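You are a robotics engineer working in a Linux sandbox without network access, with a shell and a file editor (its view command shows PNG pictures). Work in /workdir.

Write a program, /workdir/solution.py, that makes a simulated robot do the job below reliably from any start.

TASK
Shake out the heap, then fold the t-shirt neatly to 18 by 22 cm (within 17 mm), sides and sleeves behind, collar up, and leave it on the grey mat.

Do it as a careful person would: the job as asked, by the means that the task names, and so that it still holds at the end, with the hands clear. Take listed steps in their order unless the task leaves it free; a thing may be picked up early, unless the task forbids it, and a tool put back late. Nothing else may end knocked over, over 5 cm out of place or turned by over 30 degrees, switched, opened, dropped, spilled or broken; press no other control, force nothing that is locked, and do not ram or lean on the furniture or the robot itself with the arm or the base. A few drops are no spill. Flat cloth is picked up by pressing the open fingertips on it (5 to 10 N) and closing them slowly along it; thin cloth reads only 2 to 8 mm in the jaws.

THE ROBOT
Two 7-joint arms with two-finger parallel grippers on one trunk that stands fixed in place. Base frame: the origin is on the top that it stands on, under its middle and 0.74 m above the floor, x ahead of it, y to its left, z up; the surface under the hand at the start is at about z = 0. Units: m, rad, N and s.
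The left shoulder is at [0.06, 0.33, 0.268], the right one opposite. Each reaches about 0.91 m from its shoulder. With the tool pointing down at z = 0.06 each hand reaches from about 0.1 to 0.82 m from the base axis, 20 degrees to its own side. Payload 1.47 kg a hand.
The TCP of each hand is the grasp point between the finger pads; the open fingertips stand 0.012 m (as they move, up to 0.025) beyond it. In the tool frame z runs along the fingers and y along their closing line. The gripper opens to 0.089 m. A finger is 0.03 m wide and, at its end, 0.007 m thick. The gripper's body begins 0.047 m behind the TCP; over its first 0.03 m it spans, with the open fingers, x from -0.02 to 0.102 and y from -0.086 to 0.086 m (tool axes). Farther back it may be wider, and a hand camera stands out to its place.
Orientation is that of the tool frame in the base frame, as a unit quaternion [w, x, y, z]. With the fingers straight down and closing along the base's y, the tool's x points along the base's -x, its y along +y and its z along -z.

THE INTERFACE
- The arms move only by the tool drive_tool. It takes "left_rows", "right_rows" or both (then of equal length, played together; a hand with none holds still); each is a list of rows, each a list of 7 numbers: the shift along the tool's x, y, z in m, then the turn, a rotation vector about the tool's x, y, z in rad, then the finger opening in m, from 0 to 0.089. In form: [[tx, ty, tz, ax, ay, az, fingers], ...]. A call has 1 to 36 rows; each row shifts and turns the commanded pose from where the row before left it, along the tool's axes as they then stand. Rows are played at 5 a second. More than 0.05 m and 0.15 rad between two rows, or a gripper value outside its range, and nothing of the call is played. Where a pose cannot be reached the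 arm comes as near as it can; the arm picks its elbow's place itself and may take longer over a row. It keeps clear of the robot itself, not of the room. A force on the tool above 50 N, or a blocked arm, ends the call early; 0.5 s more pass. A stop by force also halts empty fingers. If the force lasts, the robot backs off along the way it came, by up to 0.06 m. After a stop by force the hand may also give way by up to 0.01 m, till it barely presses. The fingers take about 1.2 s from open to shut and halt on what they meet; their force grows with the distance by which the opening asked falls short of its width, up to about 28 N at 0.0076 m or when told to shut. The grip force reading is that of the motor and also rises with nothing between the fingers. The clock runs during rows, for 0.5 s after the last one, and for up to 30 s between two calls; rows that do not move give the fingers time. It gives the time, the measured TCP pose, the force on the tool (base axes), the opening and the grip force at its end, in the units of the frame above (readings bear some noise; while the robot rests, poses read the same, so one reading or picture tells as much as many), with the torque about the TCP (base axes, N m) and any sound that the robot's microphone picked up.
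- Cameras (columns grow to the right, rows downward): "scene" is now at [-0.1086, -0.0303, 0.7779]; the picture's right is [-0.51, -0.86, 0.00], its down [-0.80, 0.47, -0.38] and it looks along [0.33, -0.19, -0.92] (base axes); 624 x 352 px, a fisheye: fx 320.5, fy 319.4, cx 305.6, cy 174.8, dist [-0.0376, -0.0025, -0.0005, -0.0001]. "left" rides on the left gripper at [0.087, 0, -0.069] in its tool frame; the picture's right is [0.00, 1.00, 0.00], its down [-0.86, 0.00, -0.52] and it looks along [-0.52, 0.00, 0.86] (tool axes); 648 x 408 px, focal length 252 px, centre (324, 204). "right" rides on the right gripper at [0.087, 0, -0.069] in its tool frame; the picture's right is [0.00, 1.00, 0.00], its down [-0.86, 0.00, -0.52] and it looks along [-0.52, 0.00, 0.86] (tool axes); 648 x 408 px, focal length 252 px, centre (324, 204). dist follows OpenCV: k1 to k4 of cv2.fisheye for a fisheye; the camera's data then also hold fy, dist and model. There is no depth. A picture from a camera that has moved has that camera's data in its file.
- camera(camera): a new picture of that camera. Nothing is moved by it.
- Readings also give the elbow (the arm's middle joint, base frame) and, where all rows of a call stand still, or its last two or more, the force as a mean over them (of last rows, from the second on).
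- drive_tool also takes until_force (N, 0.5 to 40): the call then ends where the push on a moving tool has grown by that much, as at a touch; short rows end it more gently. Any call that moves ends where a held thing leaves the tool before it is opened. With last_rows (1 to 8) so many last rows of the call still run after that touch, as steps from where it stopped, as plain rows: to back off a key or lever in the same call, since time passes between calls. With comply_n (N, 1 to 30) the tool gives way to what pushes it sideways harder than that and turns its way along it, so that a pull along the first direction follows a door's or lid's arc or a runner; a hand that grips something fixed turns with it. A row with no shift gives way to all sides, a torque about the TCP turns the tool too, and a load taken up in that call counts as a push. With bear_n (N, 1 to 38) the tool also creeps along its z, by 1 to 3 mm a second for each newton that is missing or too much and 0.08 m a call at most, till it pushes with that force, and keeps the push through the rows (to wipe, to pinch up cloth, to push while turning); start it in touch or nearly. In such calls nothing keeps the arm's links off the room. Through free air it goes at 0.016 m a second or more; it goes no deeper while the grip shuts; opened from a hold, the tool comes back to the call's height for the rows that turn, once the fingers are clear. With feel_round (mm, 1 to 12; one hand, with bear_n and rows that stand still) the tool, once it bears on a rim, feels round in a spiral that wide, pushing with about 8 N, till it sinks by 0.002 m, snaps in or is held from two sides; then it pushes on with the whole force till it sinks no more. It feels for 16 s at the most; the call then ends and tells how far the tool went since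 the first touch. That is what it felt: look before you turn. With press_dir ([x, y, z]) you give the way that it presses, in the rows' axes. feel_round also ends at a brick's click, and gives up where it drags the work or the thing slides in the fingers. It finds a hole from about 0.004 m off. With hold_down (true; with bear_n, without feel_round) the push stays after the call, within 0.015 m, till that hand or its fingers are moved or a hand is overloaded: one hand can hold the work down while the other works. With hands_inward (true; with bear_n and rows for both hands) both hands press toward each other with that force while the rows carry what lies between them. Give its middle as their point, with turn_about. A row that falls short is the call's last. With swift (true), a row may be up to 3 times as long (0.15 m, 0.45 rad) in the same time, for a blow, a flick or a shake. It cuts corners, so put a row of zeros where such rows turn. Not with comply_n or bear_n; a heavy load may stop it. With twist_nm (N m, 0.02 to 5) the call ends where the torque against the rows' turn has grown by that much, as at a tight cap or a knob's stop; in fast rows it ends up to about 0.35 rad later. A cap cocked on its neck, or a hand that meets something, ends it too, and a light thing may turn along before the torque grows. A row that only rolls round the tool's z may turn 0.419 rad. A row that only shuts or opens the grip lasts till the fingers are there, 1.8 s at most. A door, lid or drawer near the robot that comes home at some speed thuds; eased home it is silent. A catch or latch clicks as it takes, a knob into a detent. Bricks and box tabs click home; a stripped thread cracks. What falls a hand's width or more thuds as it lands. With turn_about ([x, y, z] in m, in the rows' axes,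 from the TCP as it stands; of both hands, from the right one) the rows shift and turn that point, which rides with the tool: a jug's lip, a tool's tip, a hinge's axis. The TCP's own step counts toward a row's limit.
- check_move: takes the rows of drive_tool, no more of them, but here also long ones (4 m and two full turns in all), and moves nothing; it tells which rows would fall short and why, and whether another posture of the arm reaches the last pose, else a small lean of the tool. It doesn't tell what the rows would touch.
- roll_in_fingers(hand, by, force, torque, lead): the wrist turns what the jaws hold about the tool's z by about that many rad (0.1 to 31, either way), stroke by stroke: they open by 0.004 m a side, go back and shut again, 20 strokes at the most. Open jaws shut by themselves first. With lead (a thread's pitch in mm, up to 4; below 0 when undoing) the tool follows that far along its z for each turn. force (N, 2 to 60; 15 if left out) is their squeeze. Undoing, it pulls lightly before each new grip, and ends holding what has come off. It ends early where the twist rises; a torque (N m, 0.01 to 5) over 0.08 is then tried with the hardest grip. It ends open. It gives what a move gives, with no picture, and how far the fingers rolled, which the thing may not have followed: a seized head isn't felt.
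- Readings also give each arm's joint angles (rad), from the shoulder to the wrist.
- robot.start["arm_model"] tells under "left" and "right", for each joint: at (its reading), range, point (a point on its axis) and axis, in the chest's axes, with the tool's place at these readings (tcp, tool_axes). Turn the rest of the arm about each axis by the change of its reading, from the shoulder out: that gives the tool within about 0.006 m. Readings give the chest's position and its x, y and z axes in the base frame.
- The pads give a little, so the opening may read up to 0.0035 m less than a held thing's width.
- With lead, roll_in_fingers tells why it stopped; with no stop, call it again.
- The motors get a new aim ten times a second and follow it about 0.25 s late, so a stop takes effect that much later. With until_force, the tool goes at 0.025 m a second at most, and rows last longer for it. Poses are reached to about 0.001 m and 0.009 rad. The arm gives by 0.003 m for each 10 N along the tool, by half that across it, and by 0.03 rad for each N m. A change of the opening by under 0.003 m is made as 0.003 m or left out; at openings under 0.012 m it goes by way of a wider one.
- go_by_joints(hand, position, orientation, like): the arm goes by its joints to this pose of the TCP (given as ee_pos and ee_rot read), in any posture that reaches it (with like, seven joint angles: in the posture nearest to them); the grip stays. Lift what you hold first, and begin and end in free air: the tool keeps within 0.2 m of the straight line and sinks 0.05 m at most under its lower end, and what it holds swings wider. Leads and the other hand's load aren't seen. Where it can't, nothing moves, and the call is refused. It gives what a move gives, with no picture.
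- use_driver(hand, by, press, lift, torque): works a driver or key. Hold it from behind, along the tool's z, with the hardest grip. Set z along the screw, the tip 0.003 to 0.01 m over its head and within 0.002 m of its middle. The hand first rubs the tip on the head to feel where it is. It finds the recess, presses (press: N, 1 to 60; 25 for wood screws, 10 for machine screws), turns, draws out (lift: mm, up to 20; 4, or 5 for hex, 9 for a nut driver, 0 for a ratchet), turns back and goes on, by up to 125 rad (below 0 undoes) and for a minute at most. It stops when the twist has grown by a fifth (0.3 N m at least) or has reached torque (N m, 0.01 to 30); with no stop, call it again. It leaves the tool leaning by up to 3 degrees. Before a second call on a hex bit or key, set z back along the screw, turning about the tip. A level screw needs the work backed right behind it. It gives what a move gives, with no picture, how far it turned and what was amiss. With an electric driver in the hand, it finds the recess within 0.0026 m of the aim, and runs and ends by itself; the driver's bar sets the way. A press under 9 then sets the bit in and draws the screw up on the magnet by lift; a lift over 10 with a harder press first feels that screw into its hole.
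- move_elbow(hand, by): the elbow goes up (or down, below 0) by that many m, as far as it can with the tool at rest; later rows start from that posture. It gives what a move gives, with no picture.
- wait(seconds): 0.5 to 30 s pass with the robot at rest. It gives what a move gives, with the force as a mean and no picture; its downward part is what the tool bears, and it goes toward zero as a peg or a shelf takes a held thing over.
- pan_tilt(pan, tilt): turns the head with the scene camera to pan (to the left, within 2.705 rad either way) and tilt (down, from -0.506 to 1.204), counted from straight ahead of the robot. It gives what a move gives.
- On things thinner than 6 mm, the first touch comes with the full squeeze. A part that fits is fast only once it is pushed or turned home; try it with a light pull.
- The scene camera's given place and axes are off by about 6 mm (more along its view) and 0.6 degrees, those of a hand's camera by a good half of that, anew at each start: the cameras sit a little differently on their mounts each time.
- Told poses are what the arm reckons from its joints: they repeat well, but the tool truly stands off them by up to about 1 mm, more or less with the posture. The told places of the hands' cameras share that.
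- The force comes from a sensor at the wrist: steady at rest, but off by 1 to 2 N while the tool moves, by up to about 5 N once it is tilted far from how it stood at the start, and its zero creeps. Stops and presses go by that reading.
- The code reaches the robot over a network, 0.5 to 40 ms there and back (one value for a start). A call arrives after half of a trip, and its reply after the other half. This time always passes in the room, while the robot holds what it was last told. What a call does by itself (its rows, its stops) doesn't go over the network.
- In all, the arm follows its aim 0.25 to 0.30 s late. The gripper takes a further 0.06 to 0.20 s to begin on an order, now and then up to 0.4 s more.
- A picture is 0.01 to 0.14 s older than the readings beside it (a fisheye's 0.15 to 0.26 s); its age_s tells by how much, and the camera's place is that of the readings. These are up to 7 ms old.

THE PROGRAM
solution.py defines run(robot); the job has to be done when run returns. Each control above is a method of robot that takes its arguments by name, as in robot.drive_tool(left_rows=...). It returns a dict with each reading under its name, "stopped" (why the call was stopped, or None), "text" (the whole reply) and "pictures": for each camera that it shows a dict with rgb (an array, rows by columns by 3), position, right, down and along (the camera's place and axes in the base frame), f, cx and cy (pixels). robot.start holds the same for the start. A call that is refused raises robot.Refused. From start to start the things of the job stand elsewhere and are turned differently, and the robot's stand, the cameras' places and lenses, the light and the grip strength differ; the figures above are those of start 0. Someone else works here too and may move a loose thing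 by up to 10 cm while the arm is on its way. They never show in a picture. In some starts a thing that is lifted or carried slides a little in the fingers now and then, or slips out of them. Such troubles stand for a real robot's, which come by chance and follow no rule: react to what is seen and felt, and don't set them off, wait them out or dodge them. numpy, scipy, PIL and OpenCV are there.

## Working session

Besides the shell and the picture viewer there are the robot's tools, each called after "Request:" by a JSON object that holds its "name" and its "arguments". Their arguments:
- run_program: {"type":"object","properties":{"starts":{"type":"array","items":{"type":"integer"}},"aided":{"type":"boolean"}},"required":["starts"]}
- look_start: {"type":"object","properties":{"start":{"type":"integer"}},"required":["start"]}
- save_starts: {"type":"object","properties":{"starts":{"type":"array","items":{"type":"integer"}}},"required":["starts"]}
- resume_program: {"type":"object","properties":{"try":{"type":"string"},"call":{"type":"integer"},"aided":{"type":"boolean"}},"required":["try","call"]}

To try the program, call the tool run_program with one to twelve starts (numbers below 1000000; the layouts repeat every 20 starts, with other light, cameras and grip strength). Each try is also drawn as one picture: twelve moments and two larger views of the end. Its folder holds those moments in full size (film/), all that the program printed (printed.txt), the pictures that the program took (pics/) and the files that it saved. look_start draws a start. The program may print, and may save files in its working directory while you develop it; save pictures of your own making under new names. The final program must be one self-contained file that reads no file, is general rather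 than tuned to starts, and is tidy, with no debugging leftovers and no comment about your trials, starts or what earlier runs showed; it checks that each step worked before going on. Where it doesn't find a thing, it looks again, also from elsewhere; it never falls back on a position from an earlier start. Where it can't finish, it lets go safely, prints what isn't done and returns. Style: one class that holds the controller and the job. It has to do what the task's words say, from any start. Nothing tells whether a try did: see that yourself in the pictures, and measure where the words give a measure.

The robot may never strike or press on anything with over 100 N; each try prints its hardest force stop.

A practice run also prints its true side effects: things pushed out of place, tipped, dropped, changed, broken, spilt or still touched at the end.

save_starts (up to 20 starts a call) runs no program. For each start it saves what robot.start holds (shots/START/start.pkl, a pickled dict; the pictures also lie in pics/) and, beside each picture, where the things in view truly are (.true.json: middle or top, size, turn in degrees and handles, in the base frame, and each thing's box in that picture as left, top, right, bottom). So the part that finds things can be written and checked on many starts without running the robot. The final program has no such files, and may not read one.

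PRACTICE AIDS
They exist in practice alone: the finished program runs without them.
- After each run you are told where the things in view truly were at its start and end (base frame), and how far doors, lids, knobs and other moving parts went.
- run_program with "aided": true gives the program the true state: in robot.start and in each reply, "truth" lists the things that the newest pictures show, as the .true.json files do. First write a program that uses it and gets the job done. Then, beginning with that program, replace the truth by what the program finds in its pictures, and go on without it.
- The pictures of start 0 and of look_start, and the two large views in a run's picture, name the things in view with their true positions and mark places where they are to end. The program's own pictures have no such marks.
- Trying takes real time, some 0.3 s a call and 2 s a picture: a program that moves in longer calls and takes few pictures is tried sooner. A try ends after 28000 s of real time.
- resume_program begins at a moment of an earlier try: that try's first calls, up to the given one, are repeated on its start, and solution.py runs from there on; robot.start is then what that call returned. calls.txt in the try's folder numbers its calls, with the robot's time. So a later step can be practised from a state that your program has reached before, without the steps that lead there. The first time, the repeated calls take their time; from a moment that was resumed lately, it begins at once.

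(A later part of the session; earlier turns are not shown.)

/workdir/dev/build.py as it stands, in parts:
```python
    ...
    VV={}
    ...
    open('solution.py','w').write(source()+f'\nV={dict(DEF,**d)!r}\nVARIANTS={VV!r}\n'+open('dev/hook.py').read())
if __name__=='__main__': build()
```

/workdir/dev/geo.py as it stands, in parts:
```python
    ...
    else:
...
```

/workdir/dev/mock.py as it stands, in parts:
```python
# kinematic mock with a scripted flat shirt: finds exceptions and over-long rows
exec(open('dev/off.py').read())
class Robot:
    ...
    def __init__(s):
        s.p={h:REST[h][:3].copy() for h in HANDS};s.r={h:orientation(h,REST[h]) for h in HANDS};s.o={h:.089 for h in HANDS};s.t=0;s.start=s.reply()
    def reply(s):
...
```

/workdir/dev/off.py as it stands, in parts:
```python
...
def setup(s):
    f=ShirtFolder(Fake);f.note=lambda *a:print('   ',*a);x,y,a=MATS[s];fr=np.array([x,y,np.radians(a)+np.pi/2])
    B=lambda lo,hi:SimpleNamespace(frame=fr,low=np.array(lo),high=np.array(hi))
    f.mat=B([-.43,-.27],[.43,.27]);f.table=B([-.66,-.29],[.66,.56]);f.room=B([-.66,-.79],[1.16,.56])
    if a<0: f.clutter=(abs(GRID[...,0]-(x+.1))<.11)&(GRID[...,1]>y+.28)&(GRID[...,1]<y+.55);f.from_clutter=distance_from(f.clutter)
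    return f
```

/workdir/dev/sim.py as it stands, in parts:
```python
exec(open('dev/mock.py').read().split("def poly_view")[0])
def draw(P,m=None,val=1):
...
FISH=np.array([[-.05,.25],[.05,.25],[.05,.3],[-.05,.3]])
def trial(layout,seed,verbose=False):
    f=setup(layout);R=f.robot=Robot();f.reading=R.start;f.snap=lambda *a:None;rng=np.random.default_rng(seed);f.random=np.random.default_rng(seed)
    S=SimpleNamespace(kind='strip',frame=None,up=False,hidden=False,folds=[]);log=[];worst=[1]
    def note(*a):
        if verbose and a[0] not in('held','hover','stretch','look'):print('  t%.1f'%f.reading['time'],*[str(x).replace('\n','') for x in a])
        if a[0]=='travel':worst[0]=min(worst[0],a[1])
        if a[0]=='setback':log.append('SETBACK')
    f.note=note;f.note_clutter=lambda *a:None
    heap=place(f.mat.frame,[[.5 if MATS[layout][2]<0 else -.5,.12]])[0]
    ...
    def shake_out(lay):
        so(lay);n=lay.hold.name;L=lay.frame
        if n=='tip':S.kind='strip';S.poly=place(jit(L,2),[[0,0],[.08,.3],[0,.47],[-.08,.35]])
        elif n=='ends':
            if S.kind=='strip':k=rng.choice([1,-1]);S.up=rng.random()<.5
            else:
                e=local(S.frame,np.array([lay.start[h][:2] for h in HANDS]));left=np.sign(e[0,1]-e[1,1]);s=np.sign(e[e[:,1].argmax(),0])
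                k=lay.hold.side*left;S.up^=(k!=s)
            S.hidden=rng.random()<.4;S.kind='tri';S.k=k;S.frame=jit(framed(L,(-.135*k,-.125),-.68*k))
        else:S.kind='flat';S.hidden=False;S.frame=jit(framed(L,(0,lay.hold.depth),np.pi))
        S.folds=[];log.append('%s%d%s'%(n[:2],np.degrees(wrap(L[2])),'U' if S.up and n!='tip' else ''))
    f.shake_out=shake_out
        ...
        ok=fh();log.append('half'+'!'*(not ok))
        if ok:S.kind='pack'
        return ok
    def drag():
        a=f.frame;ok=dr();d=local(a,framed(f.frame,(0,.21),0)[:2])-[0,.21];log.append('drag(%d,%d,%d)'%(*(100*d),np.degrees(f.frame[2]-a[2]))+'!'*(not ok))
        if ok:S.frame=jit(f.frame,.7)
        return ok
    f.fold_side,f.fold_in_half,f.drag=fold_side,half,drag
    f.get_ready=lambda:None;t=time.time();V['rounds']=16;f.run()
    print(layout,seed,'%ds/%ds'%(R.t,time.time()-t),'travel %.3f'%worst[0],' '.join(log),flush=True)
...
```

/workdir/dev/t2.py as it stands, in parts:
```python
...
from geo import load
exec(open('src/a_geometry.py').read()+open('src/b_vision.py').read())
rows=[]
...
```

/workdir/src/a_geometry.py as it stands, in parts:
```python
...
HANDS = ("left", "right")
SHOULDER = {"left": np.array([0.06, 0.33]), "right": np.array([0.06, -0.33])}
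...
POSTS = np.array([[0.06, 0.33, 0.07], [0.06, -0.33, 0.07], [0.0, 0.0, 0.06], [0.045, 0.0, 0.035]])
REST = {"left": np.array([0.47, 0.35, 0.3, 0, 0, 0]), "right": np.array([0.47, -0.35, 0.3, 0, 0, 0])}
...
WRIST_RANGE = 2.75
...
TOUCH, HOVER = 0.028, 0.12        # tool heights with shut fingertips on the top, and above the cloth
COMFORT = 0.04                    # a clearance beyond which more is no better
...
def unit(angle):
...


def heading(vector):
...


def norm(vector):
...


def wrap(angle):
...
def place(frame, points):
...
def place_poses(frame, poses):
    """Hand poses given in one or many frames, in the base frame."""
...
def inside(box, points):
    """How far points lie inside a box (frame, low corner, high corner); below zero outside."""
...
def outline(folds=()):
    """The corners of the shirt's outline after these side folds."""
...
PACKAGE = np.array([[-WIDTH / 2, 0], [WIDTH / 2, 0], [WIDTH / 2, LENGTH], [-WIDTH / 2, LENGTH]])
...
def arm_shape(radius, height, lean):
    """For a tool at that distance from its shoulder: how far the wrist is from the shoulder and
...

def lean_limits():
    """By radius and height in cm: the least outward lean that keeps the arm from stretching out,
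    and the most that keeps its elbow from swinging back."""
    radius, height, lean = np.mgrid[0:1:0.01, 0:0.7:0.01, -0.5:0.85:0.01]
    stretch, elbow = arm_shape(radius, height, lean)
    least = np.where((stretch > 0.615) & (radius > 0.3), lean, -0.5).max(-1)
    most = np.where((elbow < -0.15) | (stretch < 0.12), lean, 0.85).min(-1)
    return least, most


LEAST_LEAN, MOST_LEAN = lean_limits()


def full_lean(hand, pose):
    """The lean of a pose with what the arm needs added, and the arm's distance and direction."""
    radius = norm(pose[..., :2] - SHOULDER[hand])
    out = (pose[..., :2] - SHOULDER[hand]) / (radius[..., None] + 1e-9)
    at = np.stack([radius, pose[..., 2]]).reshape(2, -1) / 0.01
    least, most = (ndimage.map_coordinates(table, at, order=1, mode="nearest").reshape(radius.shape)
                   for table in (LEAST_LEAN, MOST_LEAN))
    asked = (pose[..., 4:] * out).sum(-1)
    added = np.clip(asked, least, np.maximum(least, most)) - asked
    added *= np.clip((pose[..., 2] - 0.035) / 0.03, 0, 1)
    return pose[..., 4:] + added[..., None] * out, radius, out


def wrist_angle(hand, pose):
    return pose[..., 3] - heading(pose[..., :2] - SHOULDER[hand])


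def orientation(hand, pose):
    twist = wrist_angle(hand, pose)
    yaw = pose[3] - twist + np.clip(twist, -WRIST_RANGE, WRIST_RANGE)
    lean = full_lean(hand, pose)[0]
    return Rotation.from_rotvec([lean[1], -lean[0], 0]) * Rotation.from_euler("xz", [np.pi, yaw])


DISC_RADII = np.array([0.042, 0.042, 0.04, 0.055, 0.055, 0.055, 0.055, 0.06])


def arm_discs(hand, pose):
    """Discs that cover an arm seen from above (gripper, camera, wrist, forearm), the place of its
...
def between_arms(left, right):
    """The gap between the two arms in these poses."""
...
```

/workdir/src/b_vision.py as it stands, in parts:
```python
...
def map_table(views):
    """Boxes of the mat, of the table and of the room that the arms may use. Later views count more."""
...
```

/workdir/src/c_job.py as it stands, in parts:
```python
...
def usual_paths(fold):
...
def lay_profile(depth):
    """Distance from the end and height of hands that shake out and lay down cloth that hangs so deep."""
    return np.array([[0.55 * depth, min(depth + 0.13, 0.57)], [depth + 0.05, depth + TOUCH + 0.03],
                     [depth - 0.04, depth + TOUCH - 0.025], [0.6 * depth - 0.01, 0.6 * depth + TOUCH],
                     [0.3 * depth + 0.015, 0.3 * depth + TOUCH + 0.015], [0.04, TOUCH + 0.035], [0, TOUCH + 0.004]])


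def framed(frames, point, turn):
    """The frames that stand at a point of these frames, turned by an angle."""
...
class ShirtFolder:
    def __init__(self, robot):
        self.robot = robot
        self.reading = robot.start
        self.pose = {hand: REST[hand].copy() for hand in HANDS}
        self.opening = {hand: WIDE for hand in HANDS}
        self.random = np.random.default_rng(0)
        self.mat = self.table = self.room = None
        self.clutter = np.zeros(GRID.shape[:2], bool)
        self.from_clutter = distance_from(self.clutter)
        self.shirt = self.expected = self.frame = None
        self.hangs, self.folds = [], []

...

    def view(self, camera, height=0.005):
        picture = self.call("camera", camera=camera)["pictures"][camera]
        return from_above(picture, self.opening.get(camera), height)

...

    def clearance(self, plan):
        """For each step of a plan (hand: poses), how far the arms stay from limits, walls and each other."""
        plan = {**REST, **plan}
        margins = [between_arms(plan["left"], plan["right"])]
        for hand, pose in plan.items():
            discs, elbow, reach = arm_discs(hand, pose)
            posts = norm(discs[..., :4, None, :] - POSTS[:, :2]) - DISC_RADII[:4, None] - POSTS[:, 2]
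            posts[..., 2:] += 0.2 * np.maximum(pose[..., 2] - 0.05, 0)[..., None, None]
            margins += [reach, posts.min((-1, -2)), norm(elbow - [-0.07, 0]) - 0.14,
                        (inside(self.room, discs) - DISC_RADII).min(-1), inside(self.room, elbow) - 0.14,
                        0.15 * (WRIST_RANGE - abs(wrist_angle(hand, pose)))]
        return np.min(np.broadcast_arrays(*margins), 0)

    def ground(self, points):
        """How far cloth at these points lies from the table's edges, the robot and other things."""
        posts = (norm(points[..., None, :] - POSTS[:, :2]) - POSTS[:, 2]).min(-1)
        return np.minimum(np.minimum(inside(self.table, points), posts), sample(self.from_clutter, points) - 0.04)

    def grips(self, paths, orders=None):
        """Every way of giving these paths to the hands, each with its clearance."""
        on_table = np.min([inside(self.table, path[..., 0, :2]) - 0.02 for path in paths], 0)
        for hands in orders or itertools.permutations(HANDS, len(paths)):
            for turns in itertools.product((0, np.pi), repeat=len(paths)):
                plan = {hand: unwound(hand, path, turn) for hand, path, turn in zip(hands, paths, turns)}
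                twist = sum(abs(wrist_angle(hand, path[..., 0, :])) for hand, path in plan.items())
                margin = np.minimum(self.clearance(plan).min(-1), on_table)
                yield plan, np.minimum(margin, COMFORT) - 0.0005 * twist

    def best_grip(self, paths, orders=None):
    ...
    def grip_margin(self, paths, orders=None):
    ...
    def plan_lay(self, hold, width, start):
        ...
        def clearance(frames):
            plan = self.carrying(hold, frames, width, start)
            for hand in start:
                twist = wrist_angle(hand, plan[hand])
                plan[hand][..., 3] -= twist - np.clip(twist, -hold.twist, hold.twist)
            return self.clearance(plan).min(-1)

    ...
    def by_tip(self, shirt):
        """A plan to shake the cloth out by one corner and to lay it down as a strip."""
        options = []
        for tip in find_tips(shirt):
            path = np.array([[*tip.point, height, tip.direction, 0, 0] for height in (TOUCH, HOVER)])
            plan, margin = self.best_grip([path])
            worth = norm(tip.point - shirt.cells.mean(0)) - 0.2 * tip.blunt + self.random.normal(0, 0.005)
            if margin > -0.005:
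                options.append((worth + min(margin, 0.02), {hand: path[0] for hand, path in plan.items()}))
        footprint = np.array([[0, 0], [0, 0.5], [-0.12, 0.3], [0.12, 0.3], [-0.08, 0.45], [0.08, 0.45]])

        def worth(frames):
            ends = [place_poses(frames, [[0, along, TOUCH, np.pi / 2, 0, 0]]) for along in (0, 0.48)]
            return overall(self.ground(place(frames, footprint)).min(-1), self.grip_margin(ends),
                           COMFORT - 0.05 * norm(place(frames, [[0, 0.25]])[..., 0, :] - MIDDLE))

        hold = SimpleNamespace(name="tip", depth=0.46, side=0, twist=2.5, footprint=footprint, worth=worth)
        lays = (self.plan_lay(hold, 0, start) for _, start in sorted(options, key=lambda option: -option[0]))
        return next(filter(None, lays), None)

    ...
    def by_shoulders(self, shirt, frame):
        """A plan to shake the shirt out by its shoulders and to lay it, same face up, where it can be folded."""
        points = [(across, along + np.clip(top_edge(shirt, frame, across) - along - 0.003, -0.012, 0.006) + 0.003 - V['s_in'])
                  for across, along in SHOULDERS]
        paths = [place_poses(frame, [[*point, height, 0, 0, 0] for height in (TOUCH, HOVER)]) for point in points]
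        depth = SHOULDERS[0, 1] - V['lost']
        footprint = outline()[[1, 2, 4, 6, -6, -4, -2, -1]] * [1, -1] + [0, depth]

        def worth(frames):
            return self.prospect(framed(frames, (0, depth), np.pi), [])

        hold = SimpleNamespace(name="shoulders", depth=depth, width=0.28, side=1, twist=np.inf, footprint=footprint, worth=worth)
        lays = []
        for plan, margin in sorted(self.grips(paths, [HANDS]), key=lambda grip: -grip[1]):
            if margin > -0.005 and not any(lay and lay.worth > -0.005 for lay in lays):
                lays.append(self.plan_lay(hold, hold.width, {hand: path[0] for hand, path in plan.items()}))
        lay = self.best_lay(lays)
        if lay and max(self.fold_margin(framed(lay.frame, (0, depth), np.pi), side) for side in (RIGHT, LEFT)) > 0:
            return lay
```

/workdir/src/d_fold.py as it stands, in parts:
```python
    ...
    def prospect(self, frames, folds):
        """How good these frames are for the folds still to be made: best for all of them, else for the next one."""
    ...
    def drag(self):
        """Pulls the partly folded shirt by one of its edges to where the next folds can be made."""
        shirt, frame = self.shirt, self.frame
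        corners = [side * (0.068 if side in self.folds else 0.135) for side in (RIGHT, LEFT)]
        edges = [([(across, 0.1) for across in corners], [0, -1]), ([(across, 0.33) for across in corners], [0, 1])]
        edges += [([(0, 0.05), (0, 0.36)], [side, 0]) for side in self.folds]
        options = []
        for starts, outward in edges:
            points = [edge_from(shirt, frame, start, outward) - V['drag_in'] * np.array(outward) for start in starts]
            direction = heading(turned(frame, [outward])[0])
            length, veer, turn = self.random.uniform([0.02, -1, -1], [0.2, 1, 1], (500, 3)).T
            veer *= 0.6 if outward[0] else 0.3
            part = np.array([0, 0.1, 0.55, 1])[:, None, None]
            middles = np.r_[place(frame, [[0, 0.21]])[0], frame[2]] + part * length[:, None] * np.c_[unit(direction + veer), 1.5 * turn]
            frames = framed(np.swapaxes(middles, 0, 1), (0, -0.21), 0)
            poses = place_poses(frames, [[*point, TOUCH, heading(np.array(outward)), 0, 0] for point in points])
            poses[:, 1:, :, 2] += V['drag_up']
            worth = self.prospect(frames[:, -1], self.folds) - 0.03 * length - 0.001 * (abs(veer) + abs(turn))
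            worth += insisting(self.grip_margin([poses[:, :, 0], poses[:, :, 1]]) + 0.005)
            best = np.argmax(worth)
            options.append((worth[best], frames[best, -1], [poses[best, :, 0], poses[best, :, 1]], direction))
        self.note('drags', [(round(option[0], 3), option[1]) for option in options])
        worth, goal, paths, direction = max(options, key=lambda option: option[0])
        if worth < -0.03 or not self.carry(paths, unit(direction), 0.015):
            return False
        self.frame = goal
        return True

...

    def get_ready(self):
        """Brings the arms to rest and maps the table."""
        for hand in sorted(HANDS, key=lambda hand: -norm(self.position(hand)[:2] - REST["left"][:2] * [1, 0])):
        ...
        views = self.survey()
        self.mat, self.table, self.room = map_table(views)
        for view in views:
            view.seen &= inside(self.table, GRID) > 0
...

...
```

```bash
cd /workdir && cat > dev/feas.py <<'EOF'
exec(open('dev/off.py').read())
NAMES='arms Lreach Lpost Lmast Lwall Lelb Lwrist Rreach Rpost Rmast Rwall Relb Rwrist'.split()
def parts(f,plan):
    plan={**REST,**plan};m=[between_arms(plan['left'],plan['right'])]
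    for hand in HANDS:
        pose=plan[hand];discs,elbow,reach=arm_discs(hand,pose)
        posts=norm(discs[...,:4,None,:]-POSTS[:,:2])-DISC_RADII[:4,None]-POSTS[:,2]
        posts[...,2:]+=0.2*np.maximum(pose[...,2]-0.05,0)[...,None,None]
        m+=[reach,posts.min((-1,-2)),norm(elbow-[-0.07,0])-0.14,(inside(f.room,discs)-DISC_RADII).min(-1),inside(f.room,elbow)-0.14,0.15*(WRIST_RANGE-abs(wrist_angle(hand,pose)))]
    return ' '.join('%s%d@%d'%(n,1000*np.min(x),np.argmin(x)) for n,x in zip(NAMES,m) if np.min(x)<.025)
def lay_paths(frames):
    return [place_poses(frames,[[s*.134,.38-d,z,0,0,0] for d,z in lay_profile(.38)]) for s in(-1,1)]
def terms(f,fr):
    T={'ground':f.ground(place(fr,outline())).min(-1)+.02,'lay':f.grip_margin(lay_paths(fr))}
    for k in FOLDS:T[k]=f.grip_margin([place_poses(fr,p) for p in usual_paths(k)])
    T['mat']=inside(f.mat,place(fr,PACKAGE)).min(-1)-.012
    for s in(1,-1):T['g%d'%s]=f.ground(place(fr,outline([s]))).min(-1)+.02
    return T
def explain(f,fr,keys):
    for k in keys:
        if k=='lay' or k in FOLDS:
            p,m=f.best_grip(lay_paths(fr) if k=='lay' else [place_poses(fr,p) for p in usual_paths(k)]);print('      ',k,list(p)[0],'%d'%(1000*m),parts(f,p))
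if __name__=='__main__':
  for lay in map(int,sys.argv[1:]):
    f=setup(lay)
    fr=f.random.uniform([0.05,-.45,-1.2],[.6,.45,2.],(40000,3))
    fr=fr[f.ground(place(fr,outline([1,-1]))).min(-1)>.0][:9000]
    T=terms(f,fr);print('layout',lay,len(fr))
    for keys in(['ground','lay'],['ground','lay',1],['ground','lay',-1],['ground','lay',1,-1],['g1',-1,0,'mat'],['g-1',1,0,'mat'],[0,'mat'],['ground','lay',1,-1,0,'mat']):
        sc=lambda T:np.min([T[k] for k in keys],0)
        b=fr[np.argsort(-sc(T))[:10]]
        for sp in(.015,.005):
            b=np.vstack([b,np.repeat(b,20,0)+f.random.normal(0,sp,(200,3))*[1,1,4]]);s=sc(terms(f,b));b=b[np.argsort(-s)[:10]]
        print('  ',keys,'%d'%(1000*s.max()),b[0][:2],'%d deg'%np.degrees(b[0][2]),{k:int(1000*v) for k,v in terms(f,b[0]).items() if k in keys and isinstance(k,str) and v<.025})
        if s.max()<.02:explain(f,b[0],keys)
EOF
timeout 550 python3 dev/feas.py 3 4 2
```

```text
layout 3 8120
   ['ground', 'lay'] 13 [ 0.23  -0.266] 32 deg {'ground': 19, 'lay': 13}
       lay left 13 arms18@1 Lpost21@1 Rreach19@1 Rwall14@6
   ['ground', 'lay', 1] 10 [ 0.4   -0.309] 109 deg {'ground': 10, 'lay': 10}
       lay right 10 Lreach17@1 Rreach12@2 Rpost10@6
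       1 left 38 
   ['ground', 'lay', -1] 14 [ 0.229 -0.267] 32 deg {'ground': 19, 'lay': 14}
       lay left 14 arms17@1 Lpost19@1 Rreach19@1 Rwall15@6
       -1 left 14 Rreach15@3
   ['ground', 'lay', 1, -1] 5 [0.253 0.084] -54 deg {'ground': 7, 'lay': 15}
       lay left 15 Lreach15@6 Lwall23@6 Lelb18@1
       1 right 5 Lpost14@0 Rreach6@0
       -1 right 16 Rwall17@0
   ['g1', -1, 0, 'mat'] 12 [ 0.162 -0.083] -6 deg {'mat': 12}
       -1 right 22 arms22@0
       0 right 12 arms17@3 Lwrist14@4 Rreach22@4 Rwrist15@4
   ['g-1', 1, 0, 'mat'] 10 [ 0.169 -0.005] -1 deg {'mat': 12}
       1 left 19 Lreach20@0 Rreach24@0
       0 right 10 arms22@0 Lelb14@3 Lwrist15@4 Rwrist12@4
   [0, 'mat'] 12 [ 0.161 -0.082] -6 deg {'mat': 13}
       0 right 12 arms17@3 Lwrist14@4 Rreach22@4 Rwrist15@4
   ['ground', 'lay', 1, -1, 0, 'mat'] -28 [ 0.187 -0.09 ] -18 deg {'lay': -28, 'mat': -21}
       lay left -28 arms6@1 Lelb-27@1 Rreach-27@1
       1 right -23 arms-22@0 Lpost3@0
       -1 right 35 
       0 right -19 arms8@3 Lreach-17@0 Rreach21@4 Rwrist-4@4
layout 4 2504
   ['ground', 'lay'] 10 [ 0.209 -0.074] 60 deg {'ground': 10, 'lay': 10}
       lay left 10 Lreach11@4 Lelb23@4
   ['ground', 'lay', 1] 0 [ 0.209 -0.04 ] 59 deg {'lay': 0}
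       lay left 0 Lreach2@4 Lpost15@1 Lelb24@3 Rreach1@6
       1 left 0 
   ['ground', 'lay', -1] -1 [0.186 0.002] 46 deg {'ground': -1, 'lay': 0}
       lay left 0 arms9@3 Lreach1@3 Lpost24@1 Lelb23@3 Rreach14@6
       -1 left -1 Lreach0@0
   ['ground', 'lay', 1, -1] -9 [0.181 0.023] 46 deg {'ground': 16, 'lay': -9}
       lay left -9 arms-5@3 Lreach-8@3 Rreach-8@6
       1 left -8 
       -1 left 1 Lreach1@0
   ['g1', -1, 0, 'mat'] -9 [ 0.101 -0.206] 66 deg {'mat': 11}
       -1 left -9 Lreach-8@0 Lpost-7@1 Rreach-5@3 Rpost-2@3 Rwrist-8@3
       0 right -9 arms-4@1 Lreach9@0 Lpost-5@3 Lwrist-7@0 Rreach-6@4
   ['g-1', 1, 0, 'mat'] -12 [ 0.092 -0.205] 68 deg {'mat': 19, 'g-1': 9}
       1 left -12 Rreach-11@3
       0 right -12 arms-10@1 Lreach-2@0 Lpost-4@2 Lwrist9@0 Rreach-8@4
   [0, 'mat'] -3 [ 0.116 -0.212] 69 deg {'mat': -1}
       0 right -3 arms-1@1 Lreach7@0 Lpost0@2 Lwrist3@0 Rreach-1@4
   ['ground', 'lay', 1, -1, 0, 'mat'] -33 [ 0.11  -0.206] 63 deg {'ground': -9, 'lay': -31, 'mat': 3}
       lay left -31 Lreach-6@6 Lpost-30@3 Lelb4@6 Rreach-18@1
       1 left -33 Rreach-7@3
       -1 left -15 Lreach-13@0 Lpost11@1 Rreach-4@3 Rpost-2@0 Rwrist-9@3
       0 right -29 arms13@1 Lpost-5@3 Lelb24@1 Lwrist-27@0 Rreach-4@4
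layout 2 6404
   ['ground', 'lay'] 23 [ 0.401 -0.092] 120 deg {'ground': 24, 'lay': 23}
   ['ground', 'lay', 1] 8 [0.242 0.261] -20 deg {'ground': 9, 'lay': 9}
       lay left 9 Lreach9@1
       1 right 8 Lelb9@2 Rreach20@3
   ['ground', 'lay', -1] 0 [0.2   0.236] -50 deg {'ground': 0, 'lay': 1}
       lay left 1 arms3@1 Lreach20@1 Lelb11@2 Rpost2@1
       -1 right 6 Lreach19@3 Lelb7@2
   ['ground', 'lay', 1, -1] -12 [0.172 0.206] -69 deg {'ground': 19, 'lay': -5}
       lay left -5 arms-1@1 Lreach24@1 Lelb-4@2 Rreach0@6 Rpost-3@1
       1 right -12 Lreach3@2 Lpost-12@0 Lelb-12@3 Rreach-9@0 Rpost9@0
       -1 right -2 Lreach20@3 Lelb-1@2
   ['g1', -1, 0, 'mat'] 1 [0.213 0.058] 15 deg {'g1': 23}
       -1 left 1 arms3@0
       0 right 2 arms22@1 Lelb12@3 Lwrist4@4 Rreach9@0
   ['g-1', 1, 0, 'mat'] -12 [ 0.129 -0.234] 65 deg {'mat': 22, 'g-1': 10}
       1 left -12 Rreach-11@3
       0 right -11 arms0@4 Lpost8@2 Lelb-9@1 Lwrist-9@0 Rreach-5@4
   [0, 'mat'] 2 [0.207 0.06 ] 14 deg {}
       0 right 2 arms21@3 Lelb6@3 Lwrist4@4 Rreach20@0
   ['ground', 'lay', 1, -1, 0, 'mat'] -19 [ 0.148 -0.223] 67 deg {'ground': 6, 'lay': -18, 'mat': 17}
       lay left -18 arms0@1 Lreach4@6 Lpost-17@1 Lelb-9@5 Rreach7@1
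       1 left -15 Rreach2@3
       -1 left -13 Lreach-1@0 Lpost-7@0 Lelb-8@1 Rreach-10@3 Rpost-12@0
       0 right -19 arms-2@4 Lpost23@4 Lelb-15@1 Lwrist-17@0 Rreach8@4
```

```bash
cd /workdir && python3 - <<'EOF'
A='src/a_geometry.py'
s=open(A).read()
i=s.index('def lean_limits')
s=s[:i]+'''def lean_limits():
    """By radius, height and room behind the shoulder in cm: the least outward lean that keeps the arm from
    stretching out, and the most that keeps its elbow within that room."""
    radius, height, lean = np.mgrid[0:1:0.01, 0:0.7:0.01, -0.55:0.85:0.01]
    stretch, elbow = arm_shape(radius, height, lean)
    least = np.where((stretch > 0.615) & (radius > 0.3), lean, -0.55).max(-1)
    most = [np.where((elbow < -room) | (stretch < 0.12), lean, 0.85).min(-1) for room in np.arange(0, 0.145, 0.01)]
    return np.stack([least] * len(most), -1), np.stack(most, -1)


LEAST_LEAN, MOST_LEAN = lean_limits()
BEARINGS = np.linspace(-np.pi, np.pi, 61)
DISC_RADII = np.array([0.042, 0.042, 0.04, 0.055, 0.055, 0.055, 0.055, 0.06])


def elbow_margin(room, elbow, out):
    """How far an elbow, with its housing and its drift to either side, stays from the walls."""
    aside = 0.1 * out[..., ::-1] * [1, -1]
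    return np.minimum(inside(room, elbow + aside), inside(room, elbow - aside)) - 0.085


def wrist_angle(hand, pose):
    return pose[..., 3] - heading(pose[..., :2] - SHOULDER[hand])


def wrist_excess(hand, pose):
    """By how much a pose asks the wrist to turn farther than it can."""
    twist = wrist_angle(hand, pose)
    return twist - np.clip(twist, -WRIST_RANGE, WRIST_RANGE)


def unwound(hand, path, flip):
    """A path with the tool turned by flip about its own axis and its yaw counted from the arm's direction."""
    path = path.copy()
    path[..., 3] += flip
    twist = wrist_angle(hand, path)
    middle = (twist.min(-1, keepdims=True) + twist.max(-1, keepdims=True)) / 2
    path[..., 3] += wrap(middle) - middle
    return path
'''
open(A,'w').write(s)

C='src/c_job.py'
s=open(C).read()
def sub(a,b,n=1):
    global s
    assert s.count(a)==n,(a,s.count(a));s=s.replace(a,b)
s=s.replace("orientation(hand, pose)","self.orientation(hand, pose)")
sub("        self.clutter = np.zeros","        self.elbow_room = {hand: np.full(len(BEARINGS), 0.14) for hand in HANDS}\n        self.clutter = np.zeros")
sub("    def view(self, camera","""    def lean(self, hand, pose):
        \"\"\"The lean of a pose with what the arm needs added to it in free air.\"\"\"
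        offset = pose[..., :2] - SHOULDER[hand]
        radius, out = norm(offset), unit(heading(offset))
        at = np.stack([radius, pose[..., 2], np.interp(heading(offset), BEARINGS, self.elbow_room[hand])]) / 0.01
        least, most = (ndimage.map_coordinates(table, at.reshape(3, -1), order=1, mode="nearest").reshape(radius.shape)
                       for table in (LEAST_LEAN, MOST_LEAN))
        asked = (pose[..., 4:] * out).sum(-1)
        added = (np.clip(asked, least, np.maximum(least, most)) - asked) * np.clip((pose[..., 2] - 0.04) / 0.05, 0, 1)
        return pose[..., 4:] + added[..., None] * out

    def orientation(self, hand, pose):
        lean, yaw = self.lean(hand, pose), pose[3] - wrist_excess(hand, pose)
        return Rotation.from_rotvec([lean[1], -lean[0], 0]) * Rotation.from_euler("xz", [np.pi, yaw])

    def view(self, camera""")
i=s.index("    def clearance(self, plan)");j=s.index("    def ground(self")
s=s[:i]+'''    def arm(self, hand, pose):
        """Discs that cover an arm seen from above (gripper, camera, wrist, forearm), and how far
        it stays from its limits, the walls and the robot's posts."""
        offset, lean, yaw = pose[..., :2] - SHOULDER[hand], self.lean(hand, pose), pose[..., 3] - wrist_excess(hand, pose)
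        radius, out = norm(offset), unit(heading(offset))
        body, wrist, jaw = pose[..., :2] - 0.08 * lean, pose[..., :2] - 0.26 * lean, 0.03 * unit(yaw + np.pi / 2)
        forearm = [wrist + (SHOULDER[hand] - wrist) * part for part in (0, 0.17, 0.35, 0.55, 0.75)]
        discs = np.stack([body + jaw, body - jaw, body + 0.07 * unit(yaw)] + forearm, -2)
        stretch, elbow = arm_shape(radius, pose[..., 2], (lean * out).sum(-1))
        elbow = SHOULDER[hand] + elbow[..., None] * out
        posts = norm(discs[..., :4, None, :] - POSTS[:, :2]) - DISC_RADII[:4, None] - POSTS[:, 2]
        posts[..., 2:] += 0.2 * np.maximum(pose[..., 2] - 0.05, 0)[..., None, None]
        margins = [2 * (0.64 - stretch), stretch - 0.115, posts.min((-1, -2)), norm(elbow - [-0.07, 0]) - 0.14,
                   (inside(self.room, discs) - DISC_RADII).min(-1) - 0.01, elbow_margin(self.room, elbow, out)]
        return discs, np.min(margins, 0)

    def clearance(self, plan):
        """For each step of a plan (hand: poses), how far the arms stay from limits, walls and each other."""
        (left, left_margin), (right, right_margin) = (self.arm(hand, plan.get(hand, REST[hand])) for hand in HANDS)
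        gaps = norm(left[..., :, None, :] - right[..., None, :, :]) - DISC_RADII[:, None] - DISC_RADII
        return np.minimum(gaps.min((-1, -2)), np.minimum(left_margin, right_margin))

'''+s[j:]
sub('''                twist = sum(abs(wrist_angle(hand, path[..., 0, :])) for hand, path in plan.items())
                margin = np.minimum(self.clearance(plan).min(-1), on_table)
                yield plan, np.minimum(margin, COMFORT) - 0.0005 * twist''','''                twist = sum(abs(wrist_angle(hand, path[..., 0, :])) for hand, path in plan.items())
                excess = np.max([abs(wrist_excess(hand, path)).max(-1) for hand, path in plan.items()], 0)
                margin = np.minimum(self.clearance(plan).min(-1), on_table)
                yield plan, np.minimum(margin, COMFORT - 0.06 * excess) - 0.0003 * twist - 0.005 * excess''')
sub("path[..., 0, :2]) - 0.02 for","path[..., 0, :2]) - 0.015 for")
sub('''            for hand in start:
                twist = wrist_angle(hand, plan[hand])
                plan[hand][..., 3] -= twist - np.clip(twist, -hold.twist, hold.twist)
            return self.clearance(plan).min(-1)''','''            excess = np.max([abs(wrist_excess(hand, path)).max(-1) for hand, path in plan.items()], 0)
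            return np.minimum(self.clearance(plan).min(-1), COMFORT * (1 - excess / hold.twist))''')
s=s.replace("twist=2.5","twist=3").replace("twist=np.inf","twist=0.5")
sub("[depth + 0.05, depth + TOUCH + 0.03]","[depth + 0.035, depth + TOUCH + 0.03]")
sub("[[0.55 * depth, min(","[[0.45 * depth, min(")
open(C,'w').write(s)

D='src/d_fold.py'
s=open(D).read()
sub("        self.mat, self.table, self.room = map_table(views)\n","        self.set_room(*map_table(views))\n")
sub("    def get_ready(self):",'''    def set_room(self, mat, table, room):
        """Takes note of the surroundings, and of how far each elbow may swing back for each bearing of its hand."""
        self.mat, self.table, self.room = mat, table, room
        back, out = np.arange(0.01, 0.145, 0.01)[:, None, None], unit(BEARINGS)
        for hand in HANDS:
            self.elbow_room[hand] = 0.01 * (elbow_margin(room, SHOULDER[hand] - back * out, out) > 0.015).sum(0)

    def get_ready(self):''')
open(D,'w').write(s)

s=open('dev/off.py').read()
sub("    if a<0: f.clutter","    f.set_room(f.mat,f.table,f.room)\n    if a<0: f.clutter");open('dev/off.py','w').write(s)
s=open('dev/mock.py').read()
sub("orientation(h,REST[h])","Rotation.from_euler('x',np.pi)");open('dev/mock.py','w').write(s)
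s=open('dev/feas.py').read()
i=s.index("NAMES=");j=s.index("def lay_paths")
s=s[:i]+'''import inspect,textwrap
src=open('src/c_job.py').read();src=textwrap.dedent(src[src.index('    def arm(self'):src.index('    def clearance(self')]).replace('np.min(margins, 0)','margins');exec(src)
def parts(f,plan):
    o=['all%d@%d'%(1000*f.clearance(plan).min(),f.clearance(plan).argmin())]
    for h,p in plan.items():
        o+=['%s%s%d@%d'%(h[0].upper(),n,1000*np.min(x),np.argmin(x)) for n,x in zip('far near post mast wall elb'.split(),arm(f,h,p)[1]) if np.min(x)<.022]
        e=abs(wrist_excess(h,p)).max()
        if e>0:o.append('%sx%.2f'%(h[0].upper(),e))
    return ' '.join(o)
'''+s[j:]
s=s.replace("['ground','lay'],","").replace("['ground','lay',1,-1],","").replace("[:9000]","[:5000]")
open('dev/feas.py','w').write(s)
EOF
(timeout 550 python3 dev/feas.py 3 4 14 1 > /tmp/a.txt & timeout 550 python3 dev/feas.py 2 0 9 5 > /tmp/b.txt; wait); cat /tmp/a.txt /tmp/b.txt
```

```text
layout 3 5000
   ['ground', 'lay', 1] 17 [ 0.122 -0.028] -30 deg {'ground': 21, 'lay': 17}
       lay left 17 all17@1 Lelb17@1
       1 right 19 all19@0 Lpost19@0
   ['ground', 'lay', -1] 32 [ 0.188 -0.202] 20 deg {}
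   ['g1', -1, 0, 'mat'] 20 [ 0.159 -0.065] -1 deg {'mat': 21}
   ['g-1', 1, 0, 'mat'] 18 [ 0.143 -0.009] -15 deg {'mat': 23}
       1 right 19 all19@3
       0 right 18 all21@0 Rx0.31
   [0, 'mat'] 20 [ 0.159 -0.067] -2 deg {'mat': 20}
   ['ground', 'lay', 1, -1, 0, 'mat'] 12 [ 0.149 -0.036] -17 deg {'ground': 14, 'lay': 16, 'mat': 17}
       lay left 16 all16@2 Lelb16@2
       1 right 14 all14@3 Lpost18@0
       -1 right 38 all39@1
       0 right 12 all14@3 Rx0.27
layout 4 2504
   ['ground', 'lay', 1] 28 [0.127 0.062] 40 deg {}
   ['ground', 'lay', -1] 13 [0.157 0.048] 40 deg {'ground': 15, 'lay': 22}
       lay left 22 all23@6
       -1 left 13 all13@0 Lnear16@0 Rpost13@0
   ['g1', -1, 0, 'mat'] 10 [0.123 0.016] 18 deg {'mat': 12}
       -1 left 23 all24@3
       0 right 10 all13@3 Lx0.44
   ['g-1', 1, 0, 'mat'] -13 [ 0.222 -0.074] 65 deg {'mat': 5, 'g-1': 6}
       1 left -10 all90@3
       0 right -13 all-8@4 Rfar-4@0 Lpost-8@4 Lx0.81
   [0, 'mat'] 9 [0.123 0.015] 19 deg {'mat': 13}
       0 right 9 all14@3 Lx0.45
   ['ground', 'lay', 1, -1, 0, 'mat'] -17 [0.145 0.011] 40 deg {'ground': 1, 'mat': 11}
       lay left 36 all36@3
       1 left -17 all56@3
       -1 left -12 all-11@0 Lnear-11@0
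       0 right -16 all-11@2 Rfar11@0 Lpost21@4 Lx0.85
layout 14 4532
   ['ground', 'lay', 1] 16 [0.111 0.007] 41 deg {'lay': 16}
       lay left 16 all17@2 Lpost21@2 Lelb17@2
       1 left 21 all22@3
   ['ground', 'lay', -1] 15 [0.165 0.004] 38 deg {'ground': 21, 'lay': 15}
       lay left 15 all15@4 Lelb15@4
       -1 left 15 all15@1 Lnear16@0 Lelb15@1
   ['g1', -1, 0, 'mat'] 19 [0.186 0.012] 20 deg {'mat': 20}
       -1 left 20 all21@3 Rpost21@3
       0 right 19 all22@0 Lx0.26
   ['g-1', 1, 0, 'mat'] 4 [ 0.152 -0.194] 66 deg {'g-1': 23}
       1 left 6 all16@3 Rnear16@3
       0 right 4 all6@1 Lpost7@3 Lx0.24
   [0, 'mat'] 19 [0.162 0.036] 13 deg {'mat': 23}
       0 right 19 all22@0 Lx0.16
   ['ground', 'lay', 1, -1, 0, 'mat'] -1 [0.173 0.224] -45 deg {'ground': 13, 'lay': 14}
       lay left 14 all15@2 Lelb15@2
       1 right -1 all0@0 Lnear0@3 Lpost0@0 Lelb5@2
       -1 right 1 all2@3 Lnear2@3 Lelb7@2
       0 right -1 all10@4 Rx0.62 Lnear10@4 Lelb17@3
layout 1 5000
   ['ground', 'lay', 1] 39 [0.244 0.09 ] -41 deg {}
   ['ground', 'lay', -1] 39 [0.227 0.064] -46 deg {}
   ['g1', -1, 0, 'mat'] 20 [ 0.195 -0.079] -12 deg {'mat': 23}
   ['g-1', 1, 0, 'mat'] 20 [0.204 0.12 ] 4 deg {'mat': 22}
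   [0, 'mat'] 20 [0.204 0.117] 5 deg {'mat': 21}
   ['ground', 'lay', 1, -1, 0, 'mat'] 20 [0.177 0.007] -2 deg {}
layout 2 5000
   ['ground', 'lay', 1] 18 [0.208 0.244] -20 deg {'ground': 21, 'lay': 18}
       lay left 18 all18@2 Lelb18@2
       1 right 22 all22@3
   ['ground', 'lay', -1] 18 [0.184 0.041] 36 deg {'ground': 21, 'lay': 18}
       lay left 18 all19@0 Lelb19@0
       -1 left 20 all21@0 Rpost21@0
   ['g1', -1, 0, 'mat'] 19 [0.186 0.03 ] 18 deg {}
       -1 left 21 all22@0
       0 right 19 all21@3 Lx0.18
   ['g-1', 1, 0, 'mat'] 5 [ 0.145 -0.201] 65 deg {'g-1': 23}
       1 left 5 all6@3 Rnear6@3
       0 right 5 all8@3 Rnear15@4 Lpost8@3 Lx0.22
   [0, 'mat'] 20 [0.189 0.056] 14 deg {}
   ['ground', 'lay', 1, -1, 0, 'mat'] -2 [0.161 0.023] 34 deg {'ground': 16, 'lay': 13}
       lay left 13 all14@4 Lelb14@4
       1 left 0 all74@3
       -1 left 20 all21@1 Lelb21@1
       0 right -2 all1@3 Rfar5@0 Lelb17@2 Lx0.63
layout 0 4139
   ['ground', 'lay', 1] 30 [0.126 0.086] 36 deg {}
   ['ground', 'lay', -1] 13 [0.157 0.048] 40 deg {'ground': 15, 'lay': 22}
       lay left 22 all23@6
       -1 left 13 all13@0 Lnear16@0 Rpost13@0
   ['g1', -1, 0, 'mat'] 17 [0.177 0.036] 23 deg {}
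       -1 left 23 all23@3
       0 right 17 all20@3 Lx0.32
   ['g-1', 1, 0, 'mat'] -13 [ 0.225 -0.075] 66 deg {'mat': 17, 'g-1': 6}
       1 left -10 all86@3
       0 right -13 all-7@4 Rfar-6@0 Lpost-7@4 Lx0.79
   [0, 'mat'] 16 [0.173 0.035] 23 deg {}
       0 right 16 all19@3 Lx0.32
   ['ground', 'lay', 1, -1, 0, 'mat'] -16 [0.145 0.011] 40 deg {'ground': 1}
       lay left 36 all36@3
       1 left -16 all56@3
       -1 left -12 all-11@0 Lnear-11@0
       0 right -16 all-11@2 Rfar11@0 Lpost21@4 Lx0.85
layout 9 5000
   ['ground', 'lay', 1] 29 [0.119 0.088] 35 deg {}
   ['ground', 'lay', -1] 13 [0.153 0.047] 40 deg {'ground': 18}
       lay left 28 all29@6
       -1 left 13 all13@0 Lnear13@0 Rpost13@0
   ['g1', -1, 0, 'mat'] 17 [0.177 0.036] 23 deg {}
       -1 left 23 all23@3
       0 right 17 all20@3 Lx0.32
   ['g-1', 1, 0, 'mat'] -8 [0.199 0.275] -14 deg {'mat': 23, 'g-1': 10}
       1 right -8 all-7@3 Rfar-7@3 Lnear0@3
       0 right -6 all-3@4 Rx0.36 Lnear-3@4
   [0, 'mat'] 16 [0.173 0.035] 23 deg {}
       0 right 16 all19@3 Lx0.32
   ['ground', 'lay', 1, -1, 0, 'mat'] -16 [0.145 0.011] 40 deg {'ground': 1}
       lay left 36 all36@3
       1 left -16 all56@3
       -1 left -12 all-11@0 Lnear-11@0
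       0 right -16 all-11@2 Rfar11@0 Lpost21@4 Lx0.85
layout 5 5000
   ['ground', 'lay', 1] 18 [0.236 0.284] -25 deg {'ground': 20, 'lay': 20}
       lay left 20 all20@2 Lelb20@2
       1 right 18 all19@2 Lnear19@3 Lelb19@2
   ['ground', 'lay', -1] 16 [0.181 0.031] 38 deg {'lay': 16}
       lay left 16 all16@3 Lelb16@3
       -1 left 20 all20@1 Lelb20@1
   ['g1', -1, 0, 'mat'] 19 [0.186 0.03 ] 18 deg {}
       -1 left 21 all22@0
       0 right 19 all21@3 Lx0.18
   ['g-1', 1, 0, 'mat'] 13 [0.217 0.261] -17 deg {}
       1 right 20 all20@3 Rfar20@3 Lnear21@3
       0 right 13 all17@4 Rx0.38 Lnear17@4 Lelb19@3
   [0, 'mat'] 20 [0.189 0.056] 14 deg {}
   ['ground', 'lay', 1, -1, 0, 'mat'] -1 [0.173 0.224] -45 deg {'ground': 14, 'lay': 16}
       lay left 16 all17@2 Lelb17@2
       1 right -1 all0@0 Lnear0@3 Lpost0@0 Lelb4@2
       -1 right 1 all2@3 Lnear2@3 Lelb6@2
       0 right -1 all10@4 Rx0.62 Lnear10@4 Lelb16@3
```

```bash
cd /workdir && python3 - <<'EOF'
def sub(a,b,n=1):
    global s
    assert s.count(a)==n,(a,s.count(a));s=s.replace(a,b)
C='src/c_job.py';s=open(C).read()
sub('''        def worth(frames):
            return self.prospect(framed(frames, (0, depth), np.pi), [])
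''','''        sleeves = np.array([[across, along] for across in (-0.21, 0.21) for along in np.arange(0, depth, 0.05)])

        def worth(frames):
            passing = (norm(place(frames, sleeves)[..., None, :] - POSTS[:2, :2]) - POSTS[:2, 2]).min((-1, -2))
            return self.prospect(framed(frames, (0, depth), np.pi), []) + np.minimum(passing, 0)
''')
sub("outline()[[1, 2, 4, 6, -6, -4, -2, -1]] * [1, -1] + [0, depth]\n\n","outline()[[1, 2, 4, 6, -6, -4, -2, -1]] * [1, -1] + [0, depth]\n")
open(C,'w').write(s)
D='src/d_fold.py';s=open(D).read()
sub("1.5 * turn]","3.5 * turn]");sub("(500, 3)).T","(900 if outward[0] else 300, 3)).T")
sub("            veer *= 0.6 if outward[0] else 0.3\n","            veer, turn = (0.6 * veer, turn) if outward[0] else (0.3 * veer, 0.4 * turn)\n")
open(D,'w').write(s)
s=open('dev/sim.py').read();sub("V['rounds']=16","V['rounds']=11");sub("log.append('%s%d%s'%(n[:2],np.degrees(wrap(L[2])),","log.append('%s%d%s'%(n[:2],np.degrees(wrap(L[2]+np.pi*(n=='shoulders'))),");sub("def trial","print0=print\ndef print(*a,**k):\n    if not str(a[0]).startswith(('Start','Fold')):print0(*a,**k)\ndef trial");open('dev/sim.py','w').write(s)
EOF
(timeout 400 python3 dev/sim.py 3,4,14,11 0,1 > /tmp/a.txt 2>&1 & timeout 400 python3 dev/sim.py 2,0,9,5 0,1 > /tmp/b.txt 2>&1; wait); cat /tmp/a.txt /tmp/b.txt | cut -c1-200
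```

```text
3 0 135s/4s travel 0.007 ti-127 en1 sh-17 side-1 side1 half
3 1 176s/8s travel 0.010 ti-123 en0U en143 sh5 side-1 side1 half
4 0 234s/24s travel 0.013 ti56 en-8 en-8 en-8 en-8 sh57 side1 drag(8,0,-17) side-1 half
4 1 292s/17s travel 0.019 ti54 en-8U en169 ti56 en-8U en127 en126 en126 ti-142 en-8 sh57
14 0 150s/10s travel 0.018 ti-149 en-12 sh34 side-1 side1 half! drag(5,2,-12) half
14 1 167s/9s travel 0.022 ti-146 en-13U en151 sh34 side-1 side1 half
11 0 138s/4s travel 0.026 ti34 en-2 sh-16 side-1 side1 half
11 1 173s/5s travel 0.026 ti40 en-2U en106 sh-8 side-1 side1 half
2 0 150s/10s travel 0.018 ti-148 en-9 sh34 side-1 side1 half! drag(6,2,-12) half
2 1 173s/9s travel 0.021 ti-146 en-13U en149 sh34 side-1 side1 half
0 0 193s/18s travel 0.023 ti56 en-16 en-6 sh58 side1 drag(10,0,-18) side-1 drag(-4,0,-8) half
0 1 292s/41s travel 0.024 ti55 en-6U en126 en127 en126 ti-143 en-20 en-7 en-7 en-6 ti-143
9 0 154s/10s travel 0.025 ti56 en-7 sh55 side1 drag(11,0,-20) side-1 half
9 1 264s/27s travel 0.046 ti64 en-45U en126 en126 en127 ti-143 en-46 en-54 sh52 side1 drag(12,-1,-19)
5 0 149s/10s travel 0.019 ti-151 en-13 sh33 side-1 side1 half! drag(6,1,-13) half
5 1 214s/12s travel 0.005 ti42 en-11U en130 en123 sh-46 side-1 side1 drag(-3,-1,1) half
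```

```bash
cd /workdir && timeout 400 python3 dev/sim.py 0 1 v 2>&1 | grep -v "travel\|whole" | cut -c1-230 | head -60
```

```text
  t1.7 yoke [0.269 0.012 1.033] 0.007117268163710833
  t1.7 plan 0 [ 0.206 -0.136  0.964] 0.037208998530114196 0.04 0.037208998530114196
  t1.7 tip {'left': array([0.522, 0.339, 0.028, 0.069, 0.   , 0.   ])} [ 0.206 -0.136  0.964] 0.037208998530114196 0
  t25.7 yoke [0.057 0.295 5.802] 0.0043709659948945045
  t25.7 plan -1 [ 0.221  0.21  -0.107] 0.03151518348367611 0.04 0.03151518348367611
  t25.7 ends {'left': array([0.467, 0.261, 0.028, 0.985, 0.   , 0.   ]), 'right': array([ 0.223, -0.106,  0.028,  0.985,  0.   ,  0.   ])} [ 0.221  0.21  -0.107] 0.03151518348367611 -1
  t53.2 yoke [0.08  0.098 0.579] 0.0007123058894649148
  t53.2 plan 1.0 [ 0.424 -0.011  2.201] -0.009203404554098881 0.005976121544937395 0.001003758982419899
  t53.2 ends {'left': array([0.219, 0.469, 0.028, 1.476, 0.   , 0.   ]), 'right': array([ 0.172, -0.024,  0.028,  1.476,  0.   ,  0.   ])} [ 0.424 -0.011  2.201] -0.009203404554098881 1.0
  t80.1 yoke [ 0.39  -0.184  1.497] 0.000709278101567179
  t80.1 plan 1.0 [ 0.425 -0.007  2.217] -0.009035800363609922 0.006684350936017436 0.0009588943555848487
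  t80.1 plan 1.0 [ 0.423 -0.013  2.204] -0.009465502968235345 0.005375835508310375 0.0009217463792715423
  t80.1 ends {'left': array([0.473, 0.234, 0.028, 1.04 , 0.   , 0.   ]), 'right': array([ 0.24 , -0.162,  0.028,  1.04 ,  0.   ,  0.   ])} [ 0.425 -0.007  2.217] -0.009035800363609922 1.0
  t105.2 yoke [ 0.391 -0.181  1.541] 0.000745063996873796
  t105.2 plan 1.0 [ 0.423 -0.007  2.173] -0.012539027859033092 0.00562089783403643 -0.0022252972092440216
  t105.2 plan 1.0 [ 0.424 -0.009  2.208] -0.006948195269879327 0.005772167188714657 0.003320154573506275
  t105.2 ends {'left': array([0.538, 0.196, 0.028, 0.875, 0.   , 0.   ]), 'right': array([ 0.238, -0.164,  0.028,  0.875,  0.   ,  0.   ])} [ 0.424 -0.009  2.208] -0.006948195269879327 1.0
  t130.3 yoke [ 0.386 -0.189  1.53 ] 0.0007074870518408716
  t130.3 plan 1 [ 0.436  0.264 -2.438] -0.015206256835215742 0.04 -0.015206256835215742
  t130.3 plan 1 [ 0.395 -0.057  2.322] -0.031142224792613603 0.021159156329938117 -0.02548997169159504
  t130.3 plan 1 [ 0.366  0.163 -2.07 ] -0.06556803235807634 0.0061220997405039765 -0.055404662280227585
  t130.3 plan 1 [ 0.334  0.138 -2.084] -0.058111447301222884 0.005435027680180976 -0.04774195560527718
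  t130.3 plan 0 [ 0.51   0.173 -2.498] 0.030855973165463055 0.04 0.030855973165463055
  t130.3 tip {'right': array([ 0.234, -0.172,  0.028,  1.027,  0.   ,  0.   ])} [ 0.51   0.173 -2.498] 0.030855973165463055 0
  t152.2 yoke [ 0.544 -0.246  2.386] 0.004271765239536762
  t152.2 plan -1 [ 0.275  0.277 -0.355] 0.02994510112339064 0.04 0.02994510112339064
  t152.2 ends {'left': array([0.495, 0.186, 0.028, 0.708, 0.   , 0.   ]), 'right': array([ 0.16 , -0.101,  0.028,  0.708,  0.   ,  0.   ])} [ 0.275  0.277 -0.355] 0.02994510112339064 -1
  t179.3 yoke [0.112 0.193 0.33 ] 0.0007508402341045439
  t179.3 plan 1 [ 0.406 -0.049  2.356] -0.03045914998341916 0.024705702616075548 -0.025870860768241875
  t179.3 plan 1 [ 0.418 -0.035  2.415] -0.03150695444882856 0.03126629431207015 -0.028886842742449608
  t179.3 plan 1 [ 0.436  0.259 -2.45 ] -0.01706687705606627 0.04 -0.01706687705606627
  t179.3 plan 1 [0.551 0.198 2.998] -0.055135413705621014 0.007879385851167556 -0.045499229460971284
  t179.3 plan -1.0 [ 0.217  0.21  -0.13 ] 0.03162272584901403 0.04 0.03162272584901403
  t179.3 ends {'left': array([0.339, 0.516, 0.028, 1.223, 0.   , 0.   ]), 'right': array([0.17 , 0.051, 0.028, 1.223, 0.   , 0.   ])} [ 0.217  0.21  -0.13 ] 0.03162272584901403 -1.0
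  t207.1 yoke [0.077 0.114 0.513] 0.0007749393116682768
  t207.1 plan 1 [ 0.416 -0.035  2.379] -0.03292424139701642 0.019510280450592804 -0.02677732553219426
  t207.1 plan 1 [ 0.421 -0.032  2.413] -0.03169868585689024 0.028147420152284414 -0.028142911902575563
  t207.1 plan 1 [ 0.436  0.267 -2.423] -0.015325019824108443 0.04 -0.015325019824108443
  t207.1 plan 1 [0.545 0.206 3.042] -0.05468505304043176 0.011207627031463652 -0.04604734114987086
  t207.1 plan -1.0 [ 0.215  0.205 -0.131] 0.031692303196607916 0.03961774888900427 0.03180697852990664
  t207.1 ends {'left': array([0.241, 0.473, 0.028, 1.409, 0.   , 0.   ]), 'right': array([ 0.161, -0.014,  0.028,  1.409,  0.   ,  0.   ])} [ 0.215  0.205 -0.131] 0.031692303196607916 -1.0
  t234.9 yoke [0.093 0.094 0.571] 0.0007198637467809021
  t234.9 plan 1 [ 0.408 -0.046  2.368] -0.031098170012807746 0.023226708535745377 -0.026066182573531358
  t234.9 plan 1 [ 0.397 -0.055  2.334] -0.030850978317831346 0.0238998488554735 -0.026020932974473394
  t234.9 plan 1 [ 0.436  0.266 -2.422] -0.015319676671143702 0.04 -0.01531967667114365
  t234.9 plan 1 [0.551 0.197 2.995] -0.05505826909147062 0.007296297042921438 -0.045247158204347056
  t234.9 plan -1.0 [ 0.217  0.207 -0.121] 0.03167898270239995 0.04 0.03167898270239995
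  t234.9 ends {'left': array([0.237, 0.465, 0.028, 1.46 , 0.   , 0.   ]), 'right': array([ 0.182, -0.026,  0.028,  1.46 ,  0.   ,  0.   ])} [ 0.217  0.207 -0.121] 0.03167898270239995 -1.0
  t262.7 yoke [0.066 0.092 0.562] 0.0007345129270106554
  t262.7 plan 1 [ 0.399 -0.056  2.337] -0.031272348898319736 0.024799681027213943 -0.026712253206483922
  t262.7 plan 1 [ 0.448 -0.001  2.51 ] -0.033842631214215046 0.0332969045985855 -0.0318317025937907
  t262.7 plan 1 [ 0.437  0.268 -2.415] -0.015852441508571815 0.04 -0.015852441508571815
  t262.7 plan 1 [0.548 0.203 3.023] -0.05503850627428248 0.009807408279824301 -0.04598072875822977
  t262.7 plan 0 [ 0.512  0.176 -2.496] 0.030564224963604922 0.0383369984083831 0.03106312544108999
  t262.7 tip {'right': array([ 0.157, -0.03 ,  0.028,  4.134,  0.   ,  0.   ])} [ 0.512  0.176 -2.496] 0.030564224963604922 0
```

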